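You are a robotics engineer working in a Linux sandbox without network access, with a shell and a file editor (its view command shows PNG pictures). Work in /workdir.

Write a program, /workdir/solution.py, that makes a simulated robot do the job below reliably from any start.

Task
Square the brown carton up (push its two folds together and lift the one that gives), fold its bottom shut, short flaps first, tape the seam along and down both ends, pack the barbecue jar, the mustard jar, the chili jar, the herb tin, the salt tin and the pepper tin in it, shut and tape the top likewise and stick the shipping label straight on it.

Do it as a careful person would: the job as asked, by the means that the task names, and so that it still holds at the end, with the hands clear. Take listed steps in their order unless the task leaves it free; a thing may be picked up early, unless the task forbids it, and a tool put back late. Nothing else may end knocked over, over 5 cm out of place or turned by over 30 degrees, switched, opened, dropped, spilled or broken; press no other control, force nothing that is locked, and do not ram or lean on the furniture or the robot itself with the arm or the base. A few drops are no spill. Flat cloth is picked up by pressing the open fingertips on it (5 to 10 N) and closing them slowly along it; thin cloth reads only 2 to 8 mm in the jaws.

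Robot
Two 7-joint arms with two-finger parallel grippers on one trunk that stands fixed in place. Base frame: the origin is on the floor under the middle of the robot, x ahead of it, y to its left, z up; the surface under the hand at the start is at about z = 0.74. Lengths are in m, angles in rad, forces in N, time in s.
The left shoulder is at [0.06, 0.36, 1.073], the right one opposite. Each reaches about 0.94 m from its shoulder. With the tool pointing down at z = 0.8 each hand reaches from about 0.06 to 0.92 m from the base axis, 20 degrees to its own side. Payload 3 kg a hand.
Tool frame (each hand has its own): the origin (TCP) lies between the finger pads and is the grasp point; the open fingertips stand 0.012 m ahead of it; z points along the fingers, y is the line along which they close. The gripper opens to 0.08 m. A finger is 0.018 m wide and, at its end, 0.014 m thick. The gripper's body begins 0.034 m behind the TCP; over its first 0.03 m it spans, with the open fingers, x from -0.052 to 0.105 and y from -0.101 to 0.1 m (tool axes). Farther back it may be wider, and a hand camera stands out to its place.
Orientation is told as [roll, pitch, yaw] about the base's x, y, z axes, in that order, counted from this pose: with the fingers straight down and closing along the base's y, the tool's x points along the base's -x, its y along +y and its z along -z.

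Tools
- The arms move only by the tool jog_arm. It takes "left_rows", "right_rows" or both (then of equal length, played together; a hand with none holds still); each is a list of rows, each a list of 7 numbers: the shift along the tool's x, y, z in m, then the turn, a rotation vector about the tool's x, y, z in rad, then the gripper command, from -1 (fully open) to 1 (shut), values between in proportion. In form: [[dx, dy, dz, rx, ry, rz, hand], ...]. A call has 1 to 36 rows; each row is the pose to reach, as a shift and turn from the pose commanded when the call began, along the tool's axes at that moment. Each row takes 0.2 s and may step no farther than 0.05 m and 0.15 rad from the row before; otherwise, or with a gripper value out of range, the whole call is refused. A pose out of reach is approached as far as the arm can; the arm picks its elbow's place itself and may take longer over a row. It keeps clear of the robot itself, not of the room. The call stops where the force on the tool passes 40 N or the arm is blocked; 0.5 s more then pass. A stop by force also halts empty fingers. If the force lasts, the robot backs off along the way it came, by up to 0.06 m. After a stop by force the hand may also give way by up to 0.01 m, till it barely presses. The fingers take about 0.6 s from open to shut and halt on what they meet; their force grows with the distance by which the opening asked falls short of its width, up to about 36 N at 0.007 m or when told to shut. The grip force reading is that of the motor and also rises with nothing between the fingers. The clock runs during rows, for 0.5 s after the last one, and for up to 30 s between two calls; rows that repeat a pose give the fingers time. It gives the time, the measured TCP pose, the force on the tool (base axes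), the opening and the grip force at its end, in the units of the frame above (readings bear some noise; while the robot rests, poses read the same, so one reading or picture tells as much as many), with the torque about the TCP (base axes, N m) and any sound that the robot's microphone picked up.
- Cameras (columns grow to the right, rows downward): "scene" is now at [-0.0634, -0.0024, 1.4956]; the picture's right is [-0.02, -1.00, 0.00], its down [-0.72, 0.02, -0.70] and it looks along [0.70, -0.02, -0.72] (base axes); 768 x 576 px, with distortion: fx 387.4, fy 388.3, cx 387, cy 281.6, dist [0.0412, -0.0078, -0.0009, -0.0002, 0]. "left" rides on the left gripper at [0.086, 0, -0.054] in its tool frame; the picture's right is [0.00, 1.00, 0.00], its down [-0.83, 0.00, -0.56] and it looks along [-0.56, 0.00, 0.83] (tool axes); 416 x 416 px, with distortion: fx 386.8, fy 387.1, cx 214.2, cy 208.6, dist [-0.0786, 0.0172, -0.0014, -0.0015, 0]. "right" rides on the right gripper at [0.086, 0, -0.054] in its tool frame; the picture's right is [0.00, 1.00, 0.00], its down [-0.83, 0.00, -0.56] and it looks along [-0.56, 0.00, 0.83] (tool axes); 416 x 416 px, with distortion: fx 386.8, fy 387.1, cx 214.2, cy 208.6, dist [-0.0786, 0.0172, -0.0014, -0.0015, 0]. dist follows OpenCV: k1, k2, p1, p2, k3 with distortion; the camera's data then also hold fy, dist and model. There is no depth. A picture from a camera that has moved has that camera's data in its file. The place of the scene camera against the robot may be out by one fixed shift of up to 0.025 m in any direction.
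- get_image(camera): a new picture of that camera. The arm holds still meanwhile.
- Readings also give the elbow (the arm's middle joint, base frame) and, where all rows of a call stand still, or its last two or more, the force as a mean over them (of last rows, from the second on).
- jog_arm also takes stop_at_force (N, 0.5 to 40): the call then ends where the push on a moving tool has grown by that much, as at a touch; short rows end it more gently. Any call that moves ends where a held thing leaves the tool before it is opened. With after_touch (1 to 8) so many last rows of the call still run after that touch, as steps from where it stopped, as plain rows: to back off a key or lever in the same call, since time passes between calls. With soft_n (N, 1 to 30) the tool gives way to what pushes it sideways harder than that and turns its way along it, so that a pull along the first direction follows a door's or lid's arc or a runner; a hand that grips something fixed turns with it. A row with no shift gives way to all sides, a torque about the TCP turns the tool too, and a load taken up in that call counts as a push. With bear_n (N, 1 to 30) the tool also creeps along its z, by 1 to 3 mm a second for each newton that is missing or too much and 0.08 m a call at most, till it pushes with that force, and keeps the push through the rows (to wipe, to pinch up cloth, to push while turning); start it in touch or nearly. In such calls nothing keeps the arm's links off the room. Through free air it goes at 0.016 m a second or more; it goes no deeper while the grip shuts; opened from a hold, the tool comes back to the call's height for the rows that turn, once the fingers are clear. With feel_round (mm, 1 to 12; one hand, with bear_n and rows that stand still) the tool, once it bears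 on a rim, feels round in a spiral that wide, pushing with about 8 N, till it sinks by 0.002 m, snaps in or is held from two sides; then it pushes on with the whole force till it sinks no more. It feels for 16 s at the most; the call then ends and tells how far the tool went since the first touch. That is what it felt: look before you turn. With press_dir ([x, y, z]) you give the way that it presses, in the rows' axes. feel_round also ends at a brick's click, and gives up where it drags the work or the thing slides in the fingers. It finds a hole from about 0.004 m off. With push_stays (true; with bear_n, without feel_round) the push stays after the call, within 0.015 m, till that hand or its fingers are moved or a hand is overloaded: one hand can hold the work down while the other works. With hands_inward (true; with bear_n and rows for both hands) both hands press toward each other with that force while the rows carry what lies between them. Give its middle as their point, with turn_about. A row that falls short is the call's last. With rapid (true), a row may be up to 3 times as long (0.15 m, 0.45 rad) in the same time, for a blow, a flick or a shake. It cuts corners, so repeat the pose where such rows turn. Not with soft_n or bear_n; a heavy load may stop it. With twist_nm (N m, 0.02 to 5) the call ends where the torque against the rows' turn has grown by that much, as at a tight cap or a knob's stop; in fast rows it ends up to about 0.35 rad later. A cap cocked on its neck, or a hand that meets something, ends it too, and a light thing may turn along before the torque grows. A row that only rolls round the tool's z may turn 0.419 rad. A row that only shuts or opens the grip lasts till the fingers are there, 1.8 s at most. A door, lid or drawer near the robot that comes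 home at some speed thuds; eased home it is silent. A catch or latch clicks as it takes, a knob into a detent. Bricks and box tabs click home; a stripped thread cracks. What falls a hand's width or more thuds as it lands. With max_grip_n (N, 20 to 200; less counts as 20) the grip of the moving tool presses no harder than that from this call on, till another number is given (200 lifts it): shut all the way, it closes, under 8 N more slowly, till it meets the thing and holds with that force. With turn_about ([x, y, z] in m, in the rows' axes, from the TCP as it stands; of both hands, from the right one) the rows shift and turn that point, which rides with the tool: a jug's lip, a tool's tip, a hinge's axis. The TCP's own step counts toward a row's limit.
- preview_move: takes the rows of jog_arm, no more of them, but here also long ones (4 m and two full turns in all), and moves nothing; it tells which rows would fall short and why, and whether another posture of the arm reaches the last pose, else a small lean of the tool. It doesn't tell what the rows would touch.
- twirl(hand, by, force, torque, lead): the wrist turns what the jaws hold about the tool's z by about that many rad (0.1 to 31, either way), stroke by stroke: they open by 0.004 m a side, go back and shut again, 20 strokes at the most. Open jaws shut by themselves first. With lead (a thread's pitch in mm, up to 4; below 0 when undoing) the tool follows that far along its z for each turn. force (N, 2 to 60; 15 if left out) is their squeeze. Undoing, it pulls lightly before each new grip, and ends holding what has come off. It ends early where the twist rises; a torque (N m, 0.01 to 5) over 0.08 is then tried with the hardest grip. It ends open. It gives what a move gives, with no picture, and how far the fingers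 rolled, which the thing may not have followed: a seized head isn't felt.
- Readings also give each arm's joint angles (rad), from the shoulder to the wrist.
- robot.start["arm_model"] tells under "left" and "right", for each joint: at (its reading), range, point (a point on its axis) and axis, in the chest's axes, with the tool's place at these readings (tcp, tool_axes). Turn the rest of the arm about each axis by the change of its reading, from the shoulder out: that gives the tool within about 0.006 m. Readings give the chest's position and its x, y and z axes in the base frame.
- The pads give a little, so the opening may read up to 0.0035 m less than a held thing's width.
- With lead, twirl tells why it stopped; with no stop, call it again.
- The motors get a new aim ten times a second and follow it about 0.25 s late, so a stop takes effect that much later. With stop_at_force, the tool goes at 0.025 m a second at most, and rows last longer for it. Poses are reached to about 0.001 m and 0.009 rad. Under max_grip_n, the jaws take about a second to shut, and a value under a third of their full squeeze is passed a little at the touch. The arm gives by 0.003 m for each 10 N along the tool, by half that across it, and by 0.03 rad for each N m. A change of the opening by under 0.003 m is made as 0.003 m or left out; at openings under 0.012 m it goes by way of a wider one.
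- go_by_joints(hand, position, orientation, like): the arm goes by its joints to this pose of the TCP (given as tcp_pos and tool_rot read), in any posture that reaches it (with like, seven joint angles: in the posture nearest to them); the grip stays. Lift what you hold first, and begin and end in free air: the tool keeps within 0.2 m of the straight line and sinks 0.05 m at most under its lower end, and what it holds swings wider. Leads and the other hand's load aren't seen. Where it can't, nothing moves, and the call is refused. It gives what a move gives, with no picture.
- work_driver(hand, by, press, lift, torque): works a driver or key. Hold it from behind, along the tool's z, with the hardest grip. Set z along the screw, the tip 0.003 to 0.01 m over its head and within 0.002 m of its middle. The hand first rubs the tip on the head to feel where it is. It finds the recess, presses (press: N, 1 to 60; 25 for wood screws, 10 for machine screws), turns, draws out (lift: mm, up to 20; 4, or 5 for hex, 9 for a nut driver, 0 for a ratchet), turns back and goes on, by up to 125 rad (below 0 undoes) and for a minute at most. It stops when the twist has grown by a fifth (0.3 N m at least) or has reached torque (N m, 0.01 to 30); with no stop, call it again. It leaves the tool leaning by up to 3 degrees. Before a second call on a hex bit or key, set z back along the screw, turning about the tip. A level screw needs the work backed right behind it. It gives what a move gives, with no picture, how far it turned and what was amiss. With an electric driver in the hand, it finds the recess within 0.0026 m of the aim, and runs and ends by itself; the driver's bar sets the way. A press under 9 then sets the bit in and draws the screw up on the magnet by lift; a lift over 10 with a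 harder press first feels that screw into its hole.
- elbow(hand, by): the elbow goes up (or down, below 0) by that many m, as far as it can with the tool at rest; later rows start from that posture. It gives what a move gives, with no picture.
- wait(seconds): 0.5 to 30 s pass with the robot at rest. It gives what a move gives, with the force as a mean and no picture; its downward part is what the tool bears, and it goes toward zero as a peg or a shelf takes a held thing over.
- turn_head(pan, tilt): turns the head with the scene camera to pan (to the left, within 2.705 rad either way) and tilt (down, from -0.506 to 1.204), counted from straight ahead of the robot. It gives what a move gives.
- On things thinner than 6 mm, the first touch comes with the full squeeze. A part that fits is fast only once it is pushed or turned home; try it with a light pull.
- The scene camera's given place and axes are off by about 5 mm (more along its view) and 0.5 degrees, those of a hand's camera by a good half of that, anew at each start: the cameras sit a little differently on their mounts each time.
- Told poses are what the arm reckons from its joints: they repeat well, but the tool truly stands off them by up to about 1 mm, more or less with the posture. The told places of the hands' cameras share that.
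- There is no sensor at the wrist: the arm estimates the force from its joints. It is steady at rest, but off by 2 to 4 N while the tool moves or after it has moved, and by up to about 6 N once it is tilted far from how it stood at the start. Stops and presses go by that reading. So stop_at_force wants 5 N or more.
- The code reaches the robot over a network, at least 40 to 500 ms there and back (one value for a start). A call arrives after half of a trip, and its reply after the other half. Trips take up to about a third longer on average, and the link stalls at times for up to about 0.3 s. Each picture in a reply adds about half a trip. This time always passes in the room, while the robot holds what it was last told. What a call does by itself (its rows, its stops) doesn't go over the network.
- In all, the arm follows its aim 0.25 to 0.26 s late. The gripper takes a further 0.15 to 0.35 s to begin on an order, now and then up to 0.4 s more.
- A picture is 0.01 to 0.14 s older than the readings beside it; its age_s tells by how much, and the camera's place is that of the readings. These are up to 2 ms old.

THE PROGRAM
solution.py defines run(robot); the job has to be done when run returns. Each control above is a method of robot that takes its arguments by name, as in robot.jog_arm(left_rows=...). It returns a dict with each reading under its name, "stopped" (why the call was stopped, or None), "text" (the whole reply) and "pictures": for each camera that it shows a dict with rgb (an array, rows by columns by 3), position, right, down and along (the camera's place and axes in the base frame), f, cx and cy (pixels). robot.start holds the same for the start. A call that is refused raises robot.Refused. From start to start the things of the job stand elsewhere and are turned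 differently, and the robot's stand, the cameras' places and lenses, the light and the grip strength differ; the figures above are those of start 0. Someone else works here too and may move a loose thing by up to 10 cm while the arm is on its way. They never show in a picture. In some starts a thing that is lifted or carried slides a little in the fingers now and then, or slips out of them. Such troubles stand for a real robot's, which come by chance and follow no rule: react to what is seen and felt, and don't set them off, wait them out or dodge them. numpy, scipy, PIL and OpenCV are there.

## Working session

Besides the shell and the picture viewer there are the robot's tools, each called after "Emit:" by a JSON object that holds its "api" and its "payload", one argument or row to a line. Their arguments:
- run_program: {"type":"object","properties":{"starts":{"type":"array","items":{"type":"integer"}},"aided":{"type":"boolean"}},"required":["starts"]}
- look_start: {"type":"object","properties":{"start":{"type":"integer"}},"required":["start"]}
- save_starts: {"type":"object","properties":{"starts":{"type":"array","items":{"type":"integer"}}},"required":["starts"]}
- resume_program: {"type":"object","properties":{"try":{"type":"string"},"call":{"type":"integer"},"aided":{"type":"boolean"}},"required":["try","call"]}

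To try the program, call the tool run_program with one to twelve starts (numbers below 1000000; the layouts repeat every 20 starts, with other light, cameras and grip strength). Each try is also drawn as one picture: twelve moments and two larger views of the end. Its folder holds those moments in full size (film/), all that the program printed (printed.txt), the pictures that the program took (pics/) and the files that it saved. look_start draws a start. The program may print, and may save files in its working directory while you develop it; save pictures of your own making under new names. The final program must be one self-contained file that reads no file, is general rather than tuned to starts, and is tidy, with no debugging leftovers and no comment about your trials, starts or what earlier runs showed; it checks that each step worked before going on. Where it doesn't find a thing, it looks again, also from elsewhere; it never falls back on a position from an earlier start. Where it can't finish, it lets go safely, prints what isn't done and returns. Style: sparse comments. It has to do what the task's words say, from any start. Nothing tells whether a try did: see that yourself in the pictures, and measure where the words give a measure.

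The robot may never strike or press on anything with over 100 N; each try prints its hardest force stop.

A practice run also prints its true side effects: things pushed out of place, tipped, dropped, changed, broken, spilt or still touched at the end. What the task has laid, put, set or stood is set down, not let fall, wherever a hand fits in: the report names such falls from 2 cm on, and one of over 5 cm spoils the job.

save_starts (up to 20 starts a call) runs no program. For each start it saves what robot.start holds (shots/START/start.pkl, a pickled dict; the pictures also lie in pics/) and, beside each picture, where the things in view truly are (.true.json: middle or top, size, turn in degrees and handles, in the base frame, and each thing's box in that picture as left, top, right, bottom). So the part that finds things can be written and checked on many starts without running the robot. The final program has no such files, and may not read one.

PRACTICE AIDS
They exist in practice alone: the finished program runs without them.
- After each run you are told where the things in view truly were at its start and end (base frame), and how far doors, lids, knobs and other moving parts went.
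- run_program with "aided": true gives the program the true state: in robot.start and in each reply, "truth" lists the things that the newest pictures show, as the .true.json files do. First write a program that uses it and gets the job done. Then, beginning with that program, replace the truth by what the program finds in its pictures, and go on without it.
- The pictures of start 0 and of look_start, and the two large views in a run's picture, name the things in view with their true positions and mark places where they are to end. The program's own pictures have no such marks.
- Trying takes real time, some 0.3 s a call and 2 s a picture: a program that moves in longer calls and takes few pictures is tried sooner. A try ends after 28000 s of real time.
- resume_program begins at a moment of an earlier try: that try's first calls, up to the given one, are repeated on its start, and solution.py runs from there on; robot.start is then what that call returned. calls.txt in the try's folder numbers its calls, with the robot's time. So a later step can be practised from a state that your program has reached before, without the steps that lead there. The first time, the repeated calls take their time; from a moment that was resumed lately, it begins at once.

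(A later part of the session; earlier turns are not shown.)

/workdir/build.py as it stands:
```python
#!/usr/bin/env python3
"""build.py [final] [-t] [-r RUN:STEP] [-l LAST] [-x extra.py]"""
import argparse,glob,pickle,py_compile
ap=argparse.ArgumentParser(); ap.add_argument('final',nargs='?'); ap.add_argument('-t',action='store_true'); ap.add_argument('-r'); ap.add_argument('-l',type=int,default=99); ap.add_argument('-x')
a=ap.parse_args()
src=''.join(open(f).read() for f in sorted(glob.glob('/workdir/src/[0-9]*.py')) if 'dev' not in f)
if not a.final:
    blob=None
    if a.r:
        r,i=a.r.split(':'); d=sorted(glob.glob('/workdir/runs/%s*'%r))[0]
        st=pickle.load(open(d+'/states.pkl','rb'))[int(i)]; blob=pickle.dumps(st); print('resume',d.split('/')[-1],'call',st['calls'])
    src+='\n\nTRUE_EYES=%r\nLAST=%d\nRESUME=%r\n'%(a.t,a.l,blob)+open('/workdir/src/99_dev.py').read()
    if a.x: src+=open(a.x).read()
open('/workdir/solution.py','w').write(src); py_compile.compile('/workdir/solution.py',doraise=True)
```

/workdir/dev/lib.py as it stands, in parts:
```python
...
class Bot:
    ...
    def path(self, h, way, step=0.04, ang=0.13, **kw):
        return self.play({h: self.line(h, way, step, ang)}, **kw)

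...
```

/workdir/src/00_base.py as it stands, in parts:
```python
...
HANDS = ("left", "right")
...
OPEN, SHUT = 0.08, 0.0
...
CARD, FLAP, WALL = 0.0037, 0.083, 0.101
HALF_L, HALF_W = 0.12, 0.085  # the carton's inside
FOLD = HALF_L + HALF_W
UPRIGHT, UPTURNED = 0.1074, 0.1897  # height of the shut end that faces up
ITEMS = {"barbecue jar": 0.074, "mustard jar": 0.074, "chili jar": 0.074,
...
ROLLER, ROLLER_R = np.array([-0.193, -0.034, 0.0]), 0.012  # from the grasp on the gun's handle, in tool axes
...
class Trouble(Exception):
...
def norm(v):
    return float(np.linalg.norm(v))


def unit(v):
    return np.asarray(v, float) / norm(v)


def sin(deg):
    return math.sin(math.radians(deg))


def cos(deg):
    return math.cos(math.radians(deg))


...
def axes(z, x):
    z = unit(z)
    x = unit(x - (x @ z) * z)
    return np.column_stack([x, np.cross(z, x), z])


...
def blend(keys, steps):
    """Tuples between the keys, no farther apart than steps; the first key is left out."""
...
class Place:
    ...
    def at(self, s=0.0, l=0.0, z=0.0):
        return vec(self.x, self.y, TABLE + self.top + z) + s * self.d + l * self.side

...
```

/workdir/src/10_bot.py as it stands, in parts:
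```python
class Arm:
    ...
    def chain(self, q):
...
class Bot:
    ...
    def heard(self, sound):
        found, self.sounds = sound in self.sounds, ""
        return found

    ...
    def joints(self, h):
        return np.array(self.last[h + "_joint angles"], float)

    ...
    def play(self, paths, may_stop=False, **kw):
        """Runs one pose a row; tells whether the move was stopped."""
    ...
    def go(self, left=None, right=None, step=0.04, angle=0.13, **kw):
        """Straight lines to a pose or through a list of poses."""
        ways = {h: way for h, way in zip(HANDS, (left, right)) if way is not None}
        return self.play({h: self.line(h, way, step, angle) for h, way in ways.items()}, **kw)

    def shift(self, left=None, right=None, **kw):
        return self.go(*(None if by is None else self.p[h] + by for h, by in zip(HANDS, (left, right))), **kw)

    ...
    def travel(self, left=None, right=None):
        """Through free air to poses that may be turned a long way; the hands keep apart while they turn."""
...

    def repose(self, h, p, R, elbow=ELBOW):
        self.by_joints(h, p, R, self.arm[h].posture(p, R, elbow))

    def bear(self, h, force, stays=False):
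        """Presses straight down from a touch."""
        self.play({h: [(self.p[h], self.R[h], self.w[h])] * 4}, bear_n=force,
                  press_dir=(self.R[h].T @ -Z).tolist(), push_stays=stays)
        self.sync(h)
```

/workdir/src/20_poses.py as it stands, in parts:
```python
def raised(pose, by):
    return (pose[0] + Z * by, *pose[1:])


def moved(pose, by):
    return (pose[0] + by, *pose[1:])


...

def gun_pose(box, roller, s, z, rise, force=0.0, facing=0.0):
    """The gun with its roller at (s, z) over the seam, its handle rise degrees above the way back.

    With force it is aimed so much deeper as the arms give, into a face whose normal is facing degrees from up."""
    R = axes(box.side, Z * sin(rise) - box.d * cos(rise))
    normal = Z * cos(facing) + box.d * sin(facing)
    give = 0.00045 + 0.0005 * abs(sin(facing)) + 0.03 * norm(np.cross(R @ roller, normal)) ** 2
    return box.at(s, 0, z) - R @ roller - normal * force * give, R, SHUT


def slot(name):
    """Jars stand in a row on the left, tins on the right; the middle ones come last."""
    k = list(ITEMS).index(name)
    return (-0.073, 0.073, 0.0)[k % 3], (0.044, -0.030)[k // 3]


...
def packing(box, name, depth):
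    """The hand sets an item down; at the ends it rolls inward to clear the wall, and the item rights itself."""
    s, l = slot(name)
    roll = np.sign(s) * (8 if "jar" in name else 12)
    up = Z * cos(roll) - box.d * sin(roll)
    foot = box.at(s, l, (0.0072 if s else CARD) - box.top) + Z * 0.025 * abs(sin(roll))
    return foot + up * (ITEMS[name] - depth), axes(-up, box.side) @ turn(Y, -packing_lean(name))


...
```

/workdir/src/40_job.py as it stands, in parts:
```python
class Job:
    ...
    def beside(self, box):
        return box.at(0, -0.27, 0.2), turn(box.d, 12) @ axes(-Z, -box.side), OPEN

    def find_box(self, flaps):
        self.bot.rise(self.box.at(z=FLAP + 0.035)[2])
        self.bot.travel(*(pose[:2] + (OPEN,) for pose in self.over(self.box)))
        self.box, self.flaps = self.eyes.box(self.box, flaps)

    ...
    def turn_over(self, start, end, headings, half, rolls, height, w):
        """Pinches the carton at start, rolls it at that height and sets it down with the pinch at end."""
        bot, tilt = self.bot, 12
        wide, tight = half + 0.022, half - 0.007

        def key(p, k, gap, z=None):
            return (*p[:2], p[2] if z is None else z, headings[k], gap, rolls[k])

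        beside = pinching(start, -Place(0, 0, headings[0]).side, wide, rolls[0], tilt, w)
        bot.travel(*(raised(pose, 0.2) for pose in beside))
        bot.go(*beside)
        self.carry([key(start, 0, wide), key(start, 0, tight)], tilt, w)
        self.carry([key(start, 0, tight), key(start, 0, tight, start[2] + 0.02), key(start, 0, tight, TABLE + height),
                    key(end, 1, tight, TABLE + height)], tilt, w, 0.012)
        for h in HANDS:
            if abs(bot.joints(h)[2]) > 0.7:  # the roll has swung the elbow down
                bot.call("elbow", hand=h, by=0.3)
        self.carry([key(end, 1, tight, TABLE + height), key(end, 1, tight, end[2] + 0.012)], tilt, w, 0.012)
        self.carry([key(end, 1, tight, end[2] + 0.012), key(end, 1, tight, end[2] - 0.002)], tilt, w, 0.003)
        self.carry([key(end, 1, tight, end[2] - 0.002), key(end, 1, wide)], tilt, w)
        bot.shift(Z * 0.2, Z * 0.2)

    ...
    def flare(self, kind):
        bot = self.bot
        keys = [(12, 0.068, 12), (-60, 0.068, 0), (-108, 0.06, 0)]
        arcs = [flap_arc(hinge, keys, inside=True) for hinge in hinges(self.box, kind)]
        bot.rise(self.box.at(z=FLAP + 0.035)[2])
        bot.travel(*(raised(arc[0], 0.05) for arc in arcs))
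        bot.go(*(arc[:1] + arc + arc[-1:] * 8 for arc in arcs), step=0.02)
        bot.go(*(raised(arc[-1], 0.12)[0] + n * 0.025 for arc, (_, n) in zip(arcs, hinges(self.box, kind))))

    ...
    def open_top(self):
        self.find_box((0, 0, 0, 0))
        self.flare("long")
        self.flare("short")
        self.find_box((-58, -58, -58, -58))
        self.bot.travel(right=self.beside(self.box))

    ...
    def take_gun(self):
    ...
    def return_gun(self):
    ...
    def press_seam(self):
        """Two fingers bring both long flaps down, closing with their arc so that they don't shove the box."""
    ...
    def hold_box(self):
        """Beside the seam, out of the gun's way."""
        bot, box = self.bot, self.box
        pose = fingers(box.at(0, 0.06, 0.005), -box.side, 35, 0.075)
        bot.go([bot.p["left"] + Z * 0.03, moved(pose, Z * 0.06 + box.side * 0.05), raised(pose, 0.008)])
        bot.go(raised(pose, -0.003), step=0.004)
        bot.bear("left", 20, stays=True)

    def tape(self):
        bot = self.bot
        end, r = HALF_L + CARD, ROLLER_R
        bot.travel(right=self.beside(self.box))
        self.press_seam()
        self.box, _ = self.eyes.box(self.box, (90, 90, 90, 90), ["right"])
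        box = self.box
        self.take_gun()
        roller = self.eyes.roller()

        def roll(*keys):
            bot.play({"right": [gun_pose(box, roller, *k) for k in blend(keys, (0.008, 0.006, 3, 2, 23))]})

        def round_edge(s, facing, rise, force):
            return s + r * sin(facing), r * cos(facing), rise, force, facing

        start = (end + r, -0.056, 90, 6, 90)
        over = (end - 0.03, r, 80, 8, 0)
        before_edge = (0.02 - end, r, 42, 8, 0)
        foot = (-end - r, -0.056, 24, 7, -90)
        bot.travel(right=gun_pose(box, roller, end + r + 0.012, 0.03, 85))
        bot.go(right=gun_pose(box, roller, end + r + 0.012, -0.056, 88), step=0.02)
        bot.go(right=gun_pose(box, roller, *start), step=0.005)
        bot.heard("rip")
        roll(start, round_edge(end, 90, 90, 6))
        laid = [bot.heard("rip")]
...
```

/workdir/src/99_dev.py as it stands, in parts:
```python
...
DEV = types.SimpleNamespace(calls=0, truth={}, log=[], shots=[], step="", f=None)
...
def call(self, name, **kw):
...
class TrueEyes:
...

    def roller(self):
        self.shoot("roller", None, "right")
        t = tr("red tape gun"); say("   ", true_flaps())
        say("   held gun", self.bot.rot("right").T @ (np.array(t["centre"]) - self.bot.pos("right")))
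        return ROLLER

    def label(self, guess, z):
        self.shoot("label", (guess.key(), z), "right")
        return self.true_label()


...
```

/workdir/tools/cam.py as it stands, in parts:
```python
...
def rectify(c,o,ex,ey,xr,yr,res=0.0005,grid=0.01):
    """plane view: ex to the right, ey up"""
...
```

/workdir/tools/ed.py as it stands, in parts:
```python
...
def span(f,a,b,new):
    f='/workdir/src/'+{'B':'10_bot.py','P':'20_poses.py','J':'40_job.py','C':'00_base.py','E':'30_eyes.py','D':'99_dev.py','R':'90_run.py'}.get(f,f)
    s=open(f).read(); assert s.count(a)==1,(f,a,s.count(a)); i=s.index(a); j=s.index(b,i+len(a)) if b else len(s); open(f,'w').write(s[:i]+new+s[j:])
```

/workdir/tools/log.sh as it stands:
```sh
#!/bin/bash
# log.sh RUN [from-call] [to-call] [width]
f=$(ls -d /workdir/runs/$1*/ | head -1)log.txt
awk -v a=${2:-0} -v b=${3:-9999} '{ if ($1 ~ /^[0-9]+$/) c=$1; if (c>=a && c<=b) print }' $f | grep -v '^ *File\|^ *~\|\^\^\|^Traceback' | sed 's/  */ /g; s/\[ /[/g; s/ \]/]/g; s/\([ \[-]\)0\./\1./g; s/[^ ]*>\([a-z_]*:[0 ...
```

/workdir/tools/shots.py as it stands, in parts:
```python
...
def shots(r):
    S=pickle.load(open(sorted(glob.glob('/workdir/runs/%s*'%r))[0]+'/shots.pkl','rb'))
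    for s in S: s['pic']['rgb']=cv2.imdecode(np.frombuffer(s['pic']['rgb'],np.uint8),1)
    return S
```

View /workdir/v/a.png

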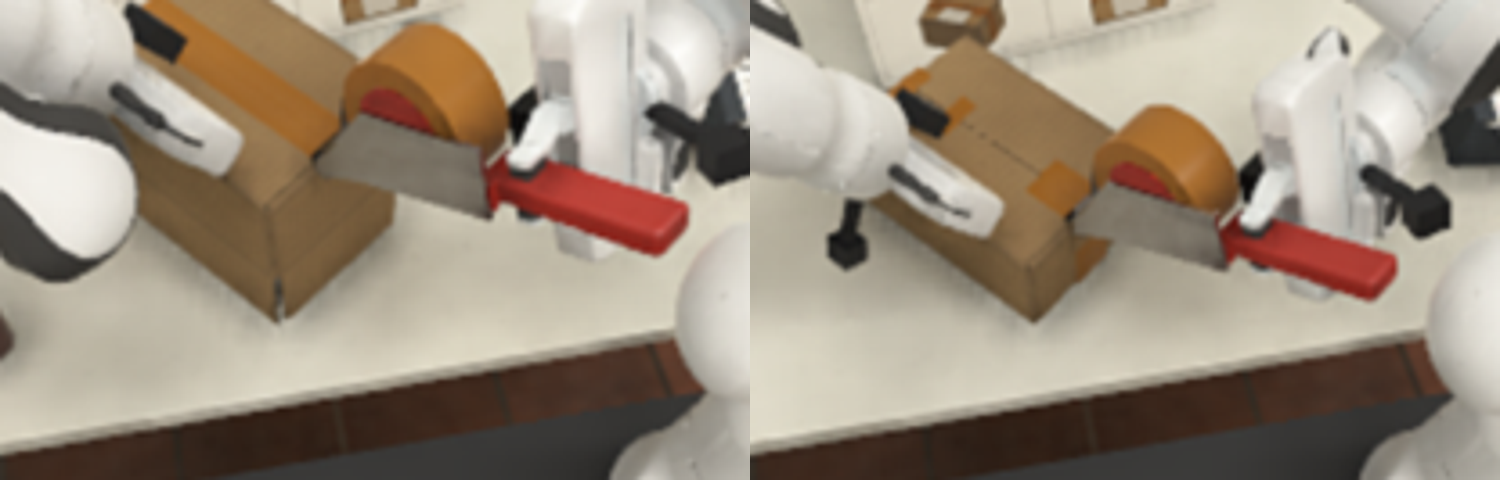

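```bash
cd /workdir && python3 - <<'E'
import sys; sys.path.insert(0,'tools'); from shots import *; from cam import *
from PIL import Image
S=shots('051')
print([(i,s['cam'],s.get('what')) for i,s in enumerate(S) if s['cam']=='scene' or s['step'].startswith(('turn','open'))])
import math
def fr(h): return np.array([math.cos(math.radians(h)),math.sin(math.radians(h)),0]),np.array([-math.sin(math.radians(h)),math.cos(math.radians(h)),0])
d,n=fr(41); s=[s for s in S if s['cam']=='scene'][-1]
a=rectify(s['pic'],np.array([.466,-.014,.74])-d*.1237,-n,(0,0,1),(-.11,.11),(-.02,.13),0.0003)
T=[s for s in S if s['step'].startswith('turn')]
im=Image.new('RGB',(1580,510)); im.paste(a,(0,0))
for k,t in enumerate(T[:2]): im.paste(Image.fromarray(t['pic']['rgb']).rotate(180),(740+420*k,0))
im.save('v/a.png')
E
```

```text
[(4, 'left', 'box'), (5, 'right', 'box'), (6, 'left', 'box'), (7, 'right', 'box'), (8, 'left', 'box'), (9, 'right', 'box'), (39, 'scene', None)]
```

View /workdir/v/a.png

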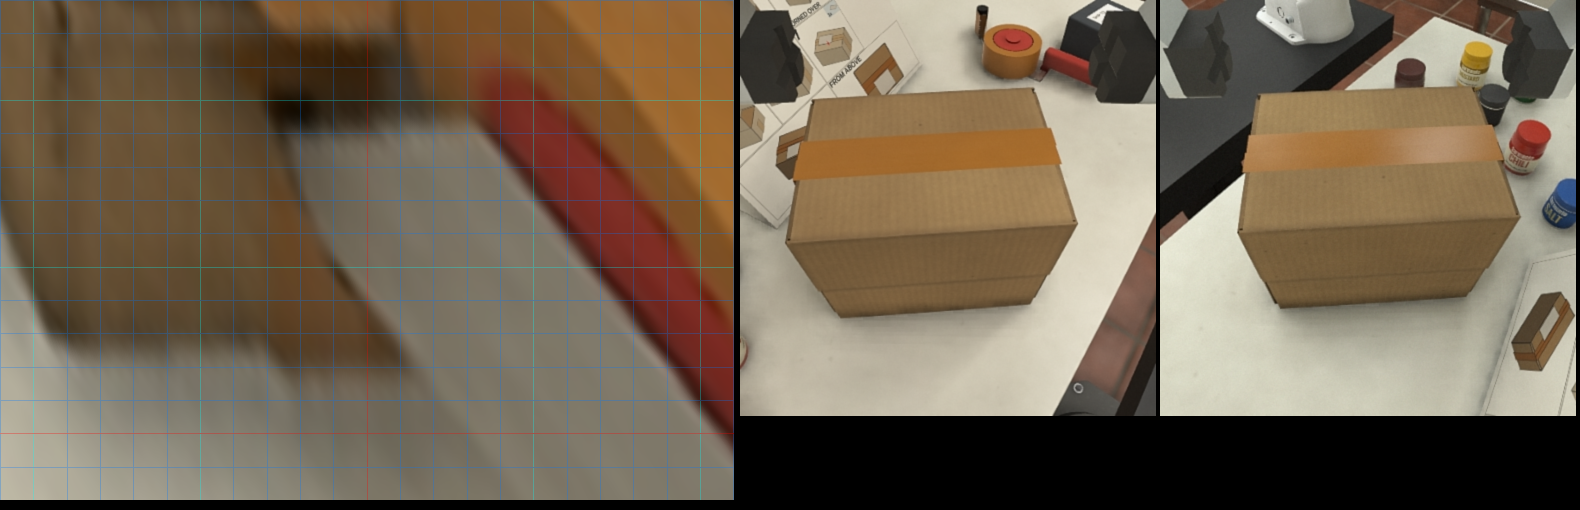

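```bash
cd /workdir && tools/log.sh 051 246 352 120 | grep -i 'set_down\|===\|>>' | cut -c1-125 | sed 's/q\[[^]]*\]//'; python3 - <<'E'
import sys; sys.path.insert(0,'tools'); from shots import *; from cam import *
from PIL import Image
S=[s for s in shots('051') if s['step'].startswith('pack the pepper') or s['step'].startswith('fold the top')][1:5]
im=Image.new('RGB',(416*4,416))
for k,t in enumerate(S): im.paste(Image.fromarray(t['pic']['rgb']).rotate(180),(416*k,0))
im.save('v/a.png')
E
```

```text
=== 8 pack the barbecue jar (after call 246)
 257 606.6 set_down:544 | l [.389 -.018 .837] F[0 -2 -2] w0.0481 
 258 608.3 set_down:545 | l [.389 -.018 .824] F[0 -3 -2] w0.0481  >> stopped in row 1 (left han
 259 610.0 set_down:546 | l [.389 -.018 .824] F[-1 -4 0] w0.0574 
 260 611.7 set_down:547 | l [.398 -.024 .96] F[-2 -1 0] w0.0571 
=== 9 pack the mustard jar (after call 261)
 273 634.8 set_down:544 | l [.487 .06 .837] F[-1 -2 -2] w0.0510 
 274 636.8 set_down:545 | l [.487 .061 .82] F[-1 -1 -2] w0.0510  >> stopped in row 1 (left hand
 275 638.5 set_down:546 | l [.487 .06 .82] F[0 -1 0] w0.0600 
 276 640.4 set_down:547 | l [.489 .051 .959] F[-2 -2 -2] w0.0600 
=== 10 pack the chili jar (after call 277)
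 286 655.9 set_down:544 | l [.57 .25 .827] F[1 -2 -1] w0.0510 
 287 657.9 set_down:545 | l [.569 .249 .809] F[0 -2 -1] w0.0508  >> stopped in row 1 (left ha
 288 659.3 set_down:546 | l [.57 .249 .809] F[0 -2 2] w0.0597 
 289 661.2 set_down:547 | l [.577 .259 .96] F[1 -1 1] w0.0597 
 300 679.2 set_down:544 | l [.437 .021 .83] F[-2 -2 -1] w0.0508 
 301 681.1 set_down:545 | l [.438 .021 .813] F[-1 -2 0] w0.0508  >> stopped in row 1 (left hand)
 302 682.8 set_down:546 | l [.438 .021 .813] F[-1 -3 1] w0.0597 
 303 684.7 set_down:547 | l [.443 .013 .96] F[-1 -1 -1] w0.0597 
=== 11 pack the herb tin (after call 304)
 316 707.2 set_down:544 | l [.436 -.075 .823] F[0 -2 -1] w0.0490 
 317 709.1 set_down:545 | l [.435 -.076 .805] F[-1 -2 1] w0.0490  >> stopped in row 1 (left han
 318 710.9 set_down:546 | l [.436 -.075 .805] F[0 -1 1] w0.0580 
 319 712.7 set_down:547 | l [.441 -.07 .96] F[0 -1 -1] w0.0580 
=== 12 pack the salt tin (after call 320)
 332 736.1 set_down:544 | l [.53 -.003 .822] F[0 -1 -1] w0.0493 
 333 738.0 set_down:545 | l [.53 -.003 .803] F[0 -1 -1] w0.0493  >> stopped in row 1 (left hand)
 334 739.7 set_down:546 | l [.53 -.003 .803] F[0 -1 0] w0.0583 
 335 741.6 set_down:547 | l [.524 -.005 .96] F[0 -1 -1] w0.0583 
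=== 13 pack the pepper tin (after call 336)
 348 762.1 set_down:544 | l [.481 -.042 .818] F[0 2 5] w0.0490 
 349 763.4 set_down:545 | l [.482 -.042 .818] F[1 -1 1] w0.0490  >> stopped in row 1 (left hand
 350 765.0 set_down:546 | l [.481 -.041 .818] F[1 0 0] w0.0580 
 351 766.9 set_down:547 | l [.479 -.042 .959] F[1 -1 -2] w0.0580 
=== 14 fold the top shut (after call 352)
```

View /workdir/v/a.png

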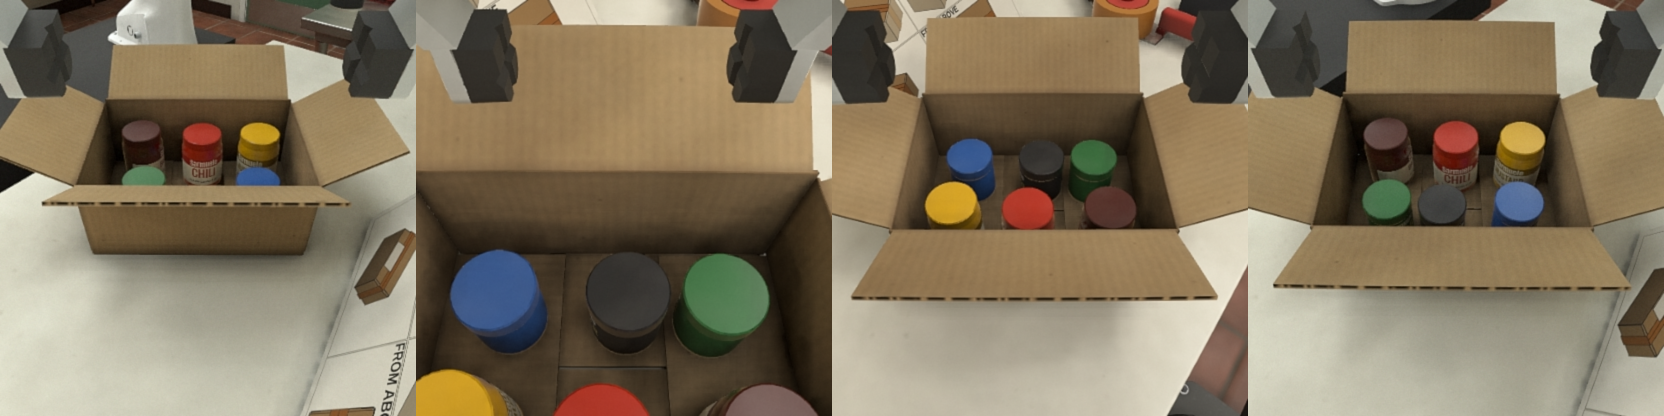

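```bash
cd /workdir && python3 - <<'E'
import sys; sys.path.insert(0,'tools'); from ed import *
sub('C',"UPRIGHT, UPTURNED = 0.1074, 0.1897","UPRIGHT, UPTURNED = 0.1052, 0.1897")
span('P',"def gun_pose(","def slot(",'''def gun_pose(box, s, z, rise):
    """The gun with its roller at (s, z) over the seam and its handle rise degrees above the way back."""
    R = axes(box.side, Z * sin(rise) - box.d * cos(rise))
    return box.at(s, 0, z) - R @ ROLLER, R, SHUT


''')
sub('P',"return (-0.073, 0.073, 0.0)[k % 3]","return (-0.077, 0.077, 0.0)[k % 3]")
sub('P','roll = np.sign(s) * (8 if "jar" in name else 12)','roll = np.sign(s) * (12 if "jar" in name else 15)')
open('src/35_tape.py','w').write('''

class TapeRun:
    """One strip: up the far wall, back along the seam and down the near wall.

    A key is (s, z, rise, force, facing): the roller's place, the handle's rise, the push and the degrees by
    which the pressed face's normal is turned from up. The faces are placed by the force that they give."""

    END = HALF_L + CARD
    TAIL = 0.052

    def __init__(self, bot, box):
        self.bot, self.box = bot, box
        self.proud = {90: 0.0, 0: 0.0, -90: 0.0}
        self.key = self.free = None

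    def normal(self, facing):
        return Z * cos(facing) + self.box.d * sin(facing)

    def give(self, rise, facing):
        lever = np.cross(gun_pose(self.box, 0, 0, rise)[1] @ ROLLER, self.normal(facing))
        return 0.0004 + 0.0004 * abs(sin(facing)) + 0.03 * norm(lever) ** 2

    def pose(self, s, z, rise, force, facing):
        s += np.interp(s, [-0.1, 0.1], [-self.proud[-90], self.proud[90]])
        return moved(gun_pose(self.box, s, z + self.proud[0], rise), -self.normal(facing) * force * self.give(rise, facing))

    def edge(self, sign, facing, rise, force):
        return sign * self.END + ROLLER_R * sin(facing), ROLLER_R * cos(facing), rise, force, facing

    def roll(self, *keys):
        self.bot.play({"right": [self.pose(*k) for k in blend([self.key, *keys], (0.008, 0.006, 3, 2, 23))]})
        self.key = keys[-1]

    def settle(self):
        _, _, rise, force, facing = self.key
        for _ in range(6):
            felt = (self.bot.force("right") - self.free) @ self.normal(facing)
            if abs(felt - force) < 1.8:
                return
            self.proud[facing] += np.clip(0.8 * (felt - force) * self.give(rise, facing), -0.005, 0.005)
            self.roll(self.key)
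        raise Trouble("the roller doesn't find the carton")

    def start(self):
        bot, wall = self.bot, self.END + ROLLER_R
        self.key = (wall + 0.012, -self.TAIL, 88, 0, 90)
        bot.travel(right=self.pose(wall + 0.012, 0.03, 85, 0, 90))
        bot.go(right=self.pose(*self.key), step=0.02)
        self.free = bot.force("right")
        self.roll((wall, -self.TAIL, 90, 6.5, 90))
        self.settle()
        self.roll((wall, -0.003, 90, 6.5, 90), self.edge(1, 45, 87, 7), self.edge(1, 0, 84, 9), (self.END - 0.009, ROLLER_R, 83, 9, 0))
        self.settle()
        self.roll((self.END - 0.03, ROLLER_R, 80, 9, 0))

    def along(self):
        for s, rise in ((0.085, 58), (0.02, 48), (-0.05, 44), (0.015 - self.END, 42)):
            self.roll((s, ROLLER_R, rise, 8.5, 0))
            self.settle()

    def finish(self):
        """The roller comes off the edge before it presses again; it would wedge on it otherwise."""
        bot, wall = self.bot, -self.END - ROLLER_R
        self.roll(self.edge(-1, 0, 38, 8), (wall - 0.003, 0.002, 30, 0, -45), (wall - 0.007, -0.012, 25, 0, -90))
        self.free = bot.force("right")
        self.roll((wall, -0.012, 25, 6, -90))
        self.settle()
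        for z in (-0.03, -self.TAIL):
            self.roll((wall, z, 24, 7, -90))
            self.settle()
        for rise in (46, 52, 57, 62):
            self.roll((wall, -self.TAIL, rise, 5, -90))
            if bot.heard("snap"):
                break
        p = bot.p["right"] - self.box.d * 0.025
        bot.go(right=[p, p - self.box.side * 0.05 + Z * 0.11], step=0.025)
''')
span('J',"    def tape(self):","    # Label",'''    def tape(self):
        bot = self.bot
        bot.travel(right=self.beside(self.box))
        self.press_seam()
        self.box, _ = self.eyes.box(self.box, (90, 90, 90, 90), ["right"])
        self.take_gun()
        strip = TapeRun(bot, self.box)
        strip.start()
        self.hold_box()
        bot.heard("snap")
        strip.along()
        print("tape", bot.heard("snap"))
        strip.finish()
        print("tape", strip.proud, strip.key)
        bot.shift(left=Z * 0.1 + self.box.side * 0.05)
        self.return_gun()

''')
sub('J',"bot.go(raised(pose, -0.003), step=0.004)\n        bot.bear(\"left\", 20","bot.go(pose, step=0.004)\n        bot.bear(\"left\", 20")
sub('J',"keys = [(12, 0.068, 12), (-60, 0.068, 0), (-108, 0.06, 0)]","keys = [(12, 0.068, 12), (-60, 0.068, 0), (-108 if kind == \"long\" else -118, 0.06, 0)]")
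sub('J',"self.find_box((-58, -58, -58, -58))","self.find_box((-58, -58, -65, -65))")
sub('J','''        for h in HANDS:
            if abs(bot.joints(h)[2]) > 0.7:  # the roll has swung the elbow down
                bot.call("elbow", hand=h, by=0.3)
''','''        bot.elbows_up()
''')
sub('J',"        bot.travel(*(raised(pose, 0.2) for pose in beside))\n","        bot.travel(*(raised(pose, 0.2) for pose in beside))\n        bot.elbows_up()\n")
sub('B',"    def repose(self,",'''    def elbows_up(self):
        for h in HANDS:
            _, shoulder, _, elbow, wrist = self.arm[h].chain(self.joints(h))[2][:5]
            line = unit(wrist - shoulder)
            if unit(np.cross(line, elbow - shoulder)) @ unit(np.cross(line, Z)) < cos(25):
                self.call("elbow", hand=h, by=0.3)

    def repose(self,''')
sub('D',"    def label(self, guess, z):","    def label(self, guess, z):")
span('D',"    def roller(self):","    def label(","")
E
cat > dev/x_tails.py <<'E'

_tape=Job.tape
def tape(self):
    _tape(self)
    b,box=self.bot,self.box
    b.rise(box.at(z=0.15)[2])
    b.travel((box.at(0.2,0,0.1),axes(-Z,box.d),OPEN),(box.at(-0.2,0,0.1),axes(-Z,-box.d),OPEN))
    for c in ("left","right"):
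        b.call("get_image",camera=c); DEV.shots[-1].update(what="tails",guess=(box.key(),box.top))
Job.tape=tape
E
./build.py -t -r 048_start11:5 -x dev/x_tails.py; python3 tools/fake.py 11 | tail -3
```

```text
resume 048_start11 call 143
FAILED in tape the bottom Trouble("the roller doesn't find the carton")solution.py:994: UserWarning: Gimbal lock detected. Setting third angle to zero since it is not possible to uniquely determine all angles.
  rep = _call(self, name, **kw)
```

Emit:
{"api": "resume_program", "payload": {
  "try": "047_start11",
  "call": 143,
  "aided": true
}}

```text
start 11: the program ran to its end; ended at 1149 s after 384 calls; force stops 0; side effects: none; picture: runs/052_start11/film.png
truly, at the start (base frame, m): barbecue jar middle [0.346, 0.262, 0.777], turned 147.0 degrees; brown carton inside top [0.375, -0.048, 0.828], turned -75.0 degrees; mustard jar middle [0.427, 0.173, 0.777], turned 6.0 degrees; chili jar middle [0.569, 0.246, 0.777], turned 2.0 degrees; herb tin middle [0.301, 0.145, 0.769], turned 83.0 degrees; salt tin middle [0.552, 0.141, 0.769], turned -26.0 degrees; pepper tin middle [0.481, 0.309, 0.769], turned 132.0 degrees; shipping label middle [0.437, -0.573, 0.815], turned -99.0 degrees; brown carton back top flap middle [0.551, -0.178, 0.752], turned to 0.0 degrees (shut 90.0, open 0.0); brown carton back wall middle [0.461, -0.202, 0.752], turned to 178.0 degrees (shut 90.0, open 0.0); brown carton back bottom flap middle [0.37, -0.225, 0.752], turned to 0.0 degrees (shut 90.0, open 0.0); leaflet middle [0.781, -0.097, 0.873], turned -81.0 degrees; brown carton front top flap middle [0.509, -0.014, 0.742], turned to 0.0 degrees (shut 90.0, open 0.0); brown carton left top flap middle [0.496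, 0.019, 0.749], turned to 0.0 degrees (shut 90.0, open 0.0); brown carton left wall middle [0.409, -0.003, 0.749], turned to 2.0 degrees (shut 90.0, open 0.0); brown carton front bottom flap middle [0.327, -0.061, 0.742], turned to 0.0 degrees (shut 90.0, open 0.0)
truly, at the end (base frame, m): brown carton middle [0.415, 0.06, 0.792], turned 34.0 degrees; shipping label middle [0.47, -0.059, 0.845], turned -54.0 degrees; brown carton front top flap middle [0.439, 0.024, 0.843], turned to 90.1 degrees (shut 90.0, open 0.0); brown carton back top flap middle [0.49, -0.047, 0.843], turned to 90.2 degrees (shut 90.0, open 0.0); brown carton back wall middle [0.514, -0.083, 0.792], turned to 91.0 degrees (shut 90.0, open 0.0); brown carton left top flap middle [0.399, -0.055, 0.839], turned to 89.9 degrees (shut 90.0, open 0.0); brown carton right top flap middle [0.53, 0.032, 0.839], turned to 89.9 degrees (shut 90.0, open 0.0); brown carton left wall middle [0.363, -0.08, 0.792], turned to 89.0 degrees (shut 90.0, open 0.0); leaflet middle [0.781, -0.097, 0.873], turned -81.0 degrees; brown carton right wall middle [0.566, 0.056, 0.792], turned to 89.0 degrees (shut 90.0, open 0.0); red tape gun middle [0.558, -0.434, 0.769], turned 0.0 degrees
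truly, parts that move: brown carton back top flap turns from 90 (shut) to 0 (open) degrees: 0 at the start, -108.7 to 90.3 on the way, 90.2 at the end; brown carton back wall turns from 90 (shut) to 0 (open) degrees: 178 at the start, 90.9 to 178 on the way, 91 at the end; brown carton back bottom flap turns from 90 (shut) to 0 (open) degrees: 0 at the start, 0 to 90.3 on the way, 90 at the end; brown carton front top flap turns from 90 (shut) to 0 (open) degrees: 0 at the start, -112.2 to 90.3 on the way, 90.1 at the end; brown carton left top flap turns from 90 (shut) to 0 (open) degrees: 0 at the start, -122.7 to 100.9 on the way, 89.9 at the end; brown carton left wall turns from 90 (shut) to 0 (open) degrees: 2 at the start, 2 to 89 on the way, 89 at the end; brown carton front bottom flap turns from 90 (shut) to 0 (open) degrees: 0 at the start, 0 to 90.3 on the way, 90 at the end; brown carton left bottom flap turns from 90 (shut) to 0 (open) degrees: 87.9 at the start, 87.9 to 90 on the way, 89.7 at the end
tape False
tape {90: 0.0, 0: np.float64(0.00021288525330708592), -90: np.float64(0.009270454390601689)} (-0.1357, -0.052, 57, 5, -90)
tape False
tape {90: 0.0, 0: np.float64(-0.007873893120825677), -90: np.float64(-0.007622557230374274)} (-0.1357, -0.052, 46, 5, -90)
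END stick the label on
```

```bash
cd /workdir && grep -n 'tape:\|take_gun' runs/052_start11/log.txt | grep -v 'grip_gun\|find_gun\|press_seam\|return_gun' | sed 's/^[0-9]*://; s/  */ /g; s/\[ /[/g; s/ \]/]/g; s/\([ \[-]\)0\./\1./g; s/q\[[^]]*\]//; s/tape:[0-9]*>\?//g' | cut -c1-110; python3 - <<'E'
import sys; sys.path.insert(0,'tools'); from shots import *; from cam import *
from PIL import Image
A=shots('052'); S=[s for s in A if s.get('what')=='tails']+A[-2:]
im=Image.new('RGB',(416*3,832))
for k,t in enumerate(S): im.paste(Image.fromarray(t['pic']['rgb']).rotate(180),(416*(k//2),416*(k%2)))
im.save('v/a.png')
E
```

```text
 144 366.8  | r [.558 -.185 1.146] F[-1 0 2] w0.0800 
 145 368.1  | r [.617 -.236 1.13] F[-1 -1 1] w0.0800 
 146 369.2  | r [.618 -.237 1.129] F[-1 -2 1] w0.0800 
 162 400.7 1151>take_gun:874>slide_gun:857 | r [.498 -.407 .785] F[-2 -1 5] w0.0220 
 163 402.7 1151>take_gun:874>slide_gun:858 | r [.498 -.407 .784] F[-1 0 2] w0.0600 
 170 415.6 take_gun:877 | r [.498 -.407 1.06] F[0 0 -2] w0.0220 
 171 419.3  | r [.587 -.365 1.156] F[2 -1 -3] w0.0220 
 172 420.9  | r [.587 -.365 1.155] F[1 -2 -3] w0.0220 
 173 424.2  | r [.586 .078 1.155] F[1 -3 -3] w0.0220 
 174 426.1  | r [.594 .085 1.072] F[1 -4 -3] w0.0220 
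 175 427.7  | r [.582 .075 1.071] F[5 1 -4] w0.0220  >> heard: rip
 176 431.6  | r [.554 .055 1.135] F[4 -1 3] w0.0220  >> heard: rip, rip
 177 432.7  | r [.554 .056 1.135] F[4 -2 5] w0.0220 
 178 434.2  | r [.53 .036 1.137] F[3 -2 7] w0.0220  >> heard: rip
 179 438.6 hold_box:906 | l [.414 .033 .944] F[1 0 -1] w0.0754 
 180 440.1 hold_box:907 | l [.416 .03 .943] F[-2 1 29] w0.0754 
 181 441.8 hold_box:908 | l [.416 .03 .943] F[-1 1 24] w0.0754 
 182 444.3  | r [.464 -.013 1.119] F[1 -3 6] w0.0220 
 183 446.9  | r [.388 -.071 1.102] F[3 -2 4] w0.0220  >> heard: rip, rip
 184 449.6  | r [.323 -.12 1.093] F[2 -2 7] w0.0220  >> heard: rip, rip
 185 450.7  | r [.323 -.12 1.094] F[3 -2 5] w0.0220 
 186 453.2  | r [.272 -.159 1.089] F[1 -2 4] w0.0220  >> heard: rip
 187 455.9  | r [.214 -.202 1.029] F[7 2 -2] w0.0223  >> the right upper arm leant on something, up to 10 N >>
 188 457.3  | r [.222 -.195 1.028] F[-6 -7 -2] w0.0226  >> the right upper arm leant on something, up to 6 N >
 189 458.4  | r [.22 -.198 1.028] F[0 -2 -3] w0.0226 
 190 459.5  | r [.218 -.199 1.028] F[1 -2 -3] w0.0226 
 191 460.9  | r [.217 -.199 1.008] F[0 -4 -3] w0.0226 
 192 462.0  | r [.216 -.2 1.008] F[1 -3 -4] w0.0226 
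 193 463.7  | r [.216 -.201 .986] F[3 -3 -3] w0.0226 
 194 466.2  | r [.258 -.169 1.039] F[0 -2 -3] w0.0226 
 195 467.5  | r [.273 -.158 1.049] F[1 -3 -3] w0.0223 
 196 468.7  | r [.284 -.149 1.058] F[-3 -5 0] w0.0223  >> heard: snap
 197 470.9  | r [.294 -.204 1.167] F[0 -2 -4] w0.0223 
 198 472.8  | l [.384 .072 1.039] F[2 0 -1] w0.0754 
 211 498.0  | l [.385 .071 1.075] F[1 0 -1] w0.0754  | r [.498 -.45 1.08] F[-1 0 2] w0.0600 q[-.5 -.3 .3 2.4 .
 212 501.6  | l [.614 .131 1.024] F[0 -1 0] w0.0800  | r [.295 -.171 1.029] F[1 0 2] w0.0800 q[.1 -.9 .6 2.8 .
 213 503.6  | l [.615 .129 1.03] F[0 -1 0] w0.0800 
 214 505.6  | l [.615 .129 1.029] F[0 0 1] w0.0800 
 215 507.3  | r [.295 -.171 1.03] F[0 -1 2] w0.0800 
 216 508.4  | l [.615 .1 1.03] F[0 0 0] w0.0800  | r [.295 -.141 1.029] F[1 -1 0] w0.0800 q[.5 -.7 .2 2.8 .2 1
 413 916.9  | r [.55 -.187 1.061] F[-1 0 2] w0.0798 
 414 918.2  | r [.611 -.238 1.045] F[-1 0 2] w0.0798 
 415 919.3  | r [.612 -.239 1.045] F[0 0 1] w0.0798 
 431 950.6 1151>take_gun:874>slide_gun:857 | r [.498 -.406 .784] F[0 -2 1] w0.0220 
 432 952.3 1151>take_gun:874>slide_gun:858 | r [.498 -.406 .785] F[0 -1 1] w0.0600 
 439 964.6 take_gun:877 | r [.498 -.407 .975] F[0 -1 -4] w0.0220 
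 440 968.4  | r [.587 -.363 1.069] F[1 -2 -3] w0.0220 
 441 972.5  | r [.586 .077 1.07] F[1 -2 -4] w0.0220 
 442 974.4  | r [.594 .082 .988] F[3 -3 -3] w0.0220 
 443 976.2  | r [.582 .073 .987] F[6 1 -2] w0.0235  >> heard: rip
 444 980.1  | r [.555 .054 1.051] F[5 2 1] w0.0235  >> heard: snap, rip, rip, rip
 445 981.2  | r [.555 .054 1.051] F[6 2 3] w0.0235 
 446 982.3  | r [.555 .054 1.049] F[7 2 4] w0.0235 
 447 983.4  | r [.555 .054 1.049] F[7 2 4] w0.0235 
 448 984.5  | r [.555 .054 1.049] F[7 1 6] w0.0235 
 449 986.0  | r [.53 .036 1.049] F[8 2 2] w0.0252 
 450 990.9 hold_box:906 | l [.413 .034 .861] F[1 0 0] w0.0754 
 451 992.3 hold_box:907 | l [.414 .034 .859] F[3 0 23] w0.0754 
 452 994.0 hold_box:908 | l [.414 .034 .86] F[2 0 18] w0.0754 
 453 996.5  | r [.462 -.014 1.032] F[1 -4 4] w0.0238  >> heard: rip
 454 999.3  | r [.385 -.07 1.015] F[1 -3 3] w0.0235  >> heard: rip, rip
 455 1000.3  | r [.385 -.07 1.014] F[0 -3 5] w0.0235 
 456 1003.0  | r [.319 -.118 1.005] F[2 -3 4] w0.0235  >> heard: rip, rip
 457 1005.6  | r [.267 -.157 1.001] F[2 -2 1] w0.0235  >> heard: rip, rip
 458 1006.7  | r [.268 -.157 .999] F[0 -2 5] w0.0235 
 459 1010.1  | r [.207 -.199 .94] F[1 -2 -4] w0.0220 
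 460 1011.6  | r [.219 -.19 .939] F[1 -3 -2] w0.0220 
 461 1012.7  | r [.221 -.188 .939] F[-2 -5 -3] w0.0220  >> heard: rip
 462 1014.2  | r [.22 -.188 .919] F[-4 -5 -2] w0.0220  >> heard: rip
 463 1015.9  | r [.22 -.189 .896] F[-1 -5 -2] w0.0220  >> heard: snap, rip
 464 1017.0  | r [.222 -.187 .896] F[-4 -7 -2] w0.0220  >> heard: rip
 465 1019.6  | r [.266 -.156 .95] F[-1 -3 -4] w0.0220 
 466 1021.7  | r [.276 -.211 1.059] F[0 -2 -5] w0.0220  >> heard: snap
 467 1023.5  | l [.385 .075 .955] F[2 -1 0] w0.0754 
 480 1047.2  | l [.385 .075 .99] F[1 0 0] w0.0754 
 481 1051.9  | l [.615 .129 .938] F[0 -2 0] w0.0800  | r [.291 -.171 .944] F[0 0 1] w0.0800 q[.3 -.6 .5 3. .4 
 482 1053.8  | l [.615 .13 .945] F[2 -2 0] w0.0800 
 483 1056.1  | l [.615 .13 .945] F[0 -1 1] w0.0800 
 484 1057.7  | l [.615 .098 .946] F[-1 0 0] w0.0800  | r [.291 -.137 .945] F[-1 0 2] w0.0800 q[.3 -.6 .6 2.9 .
```

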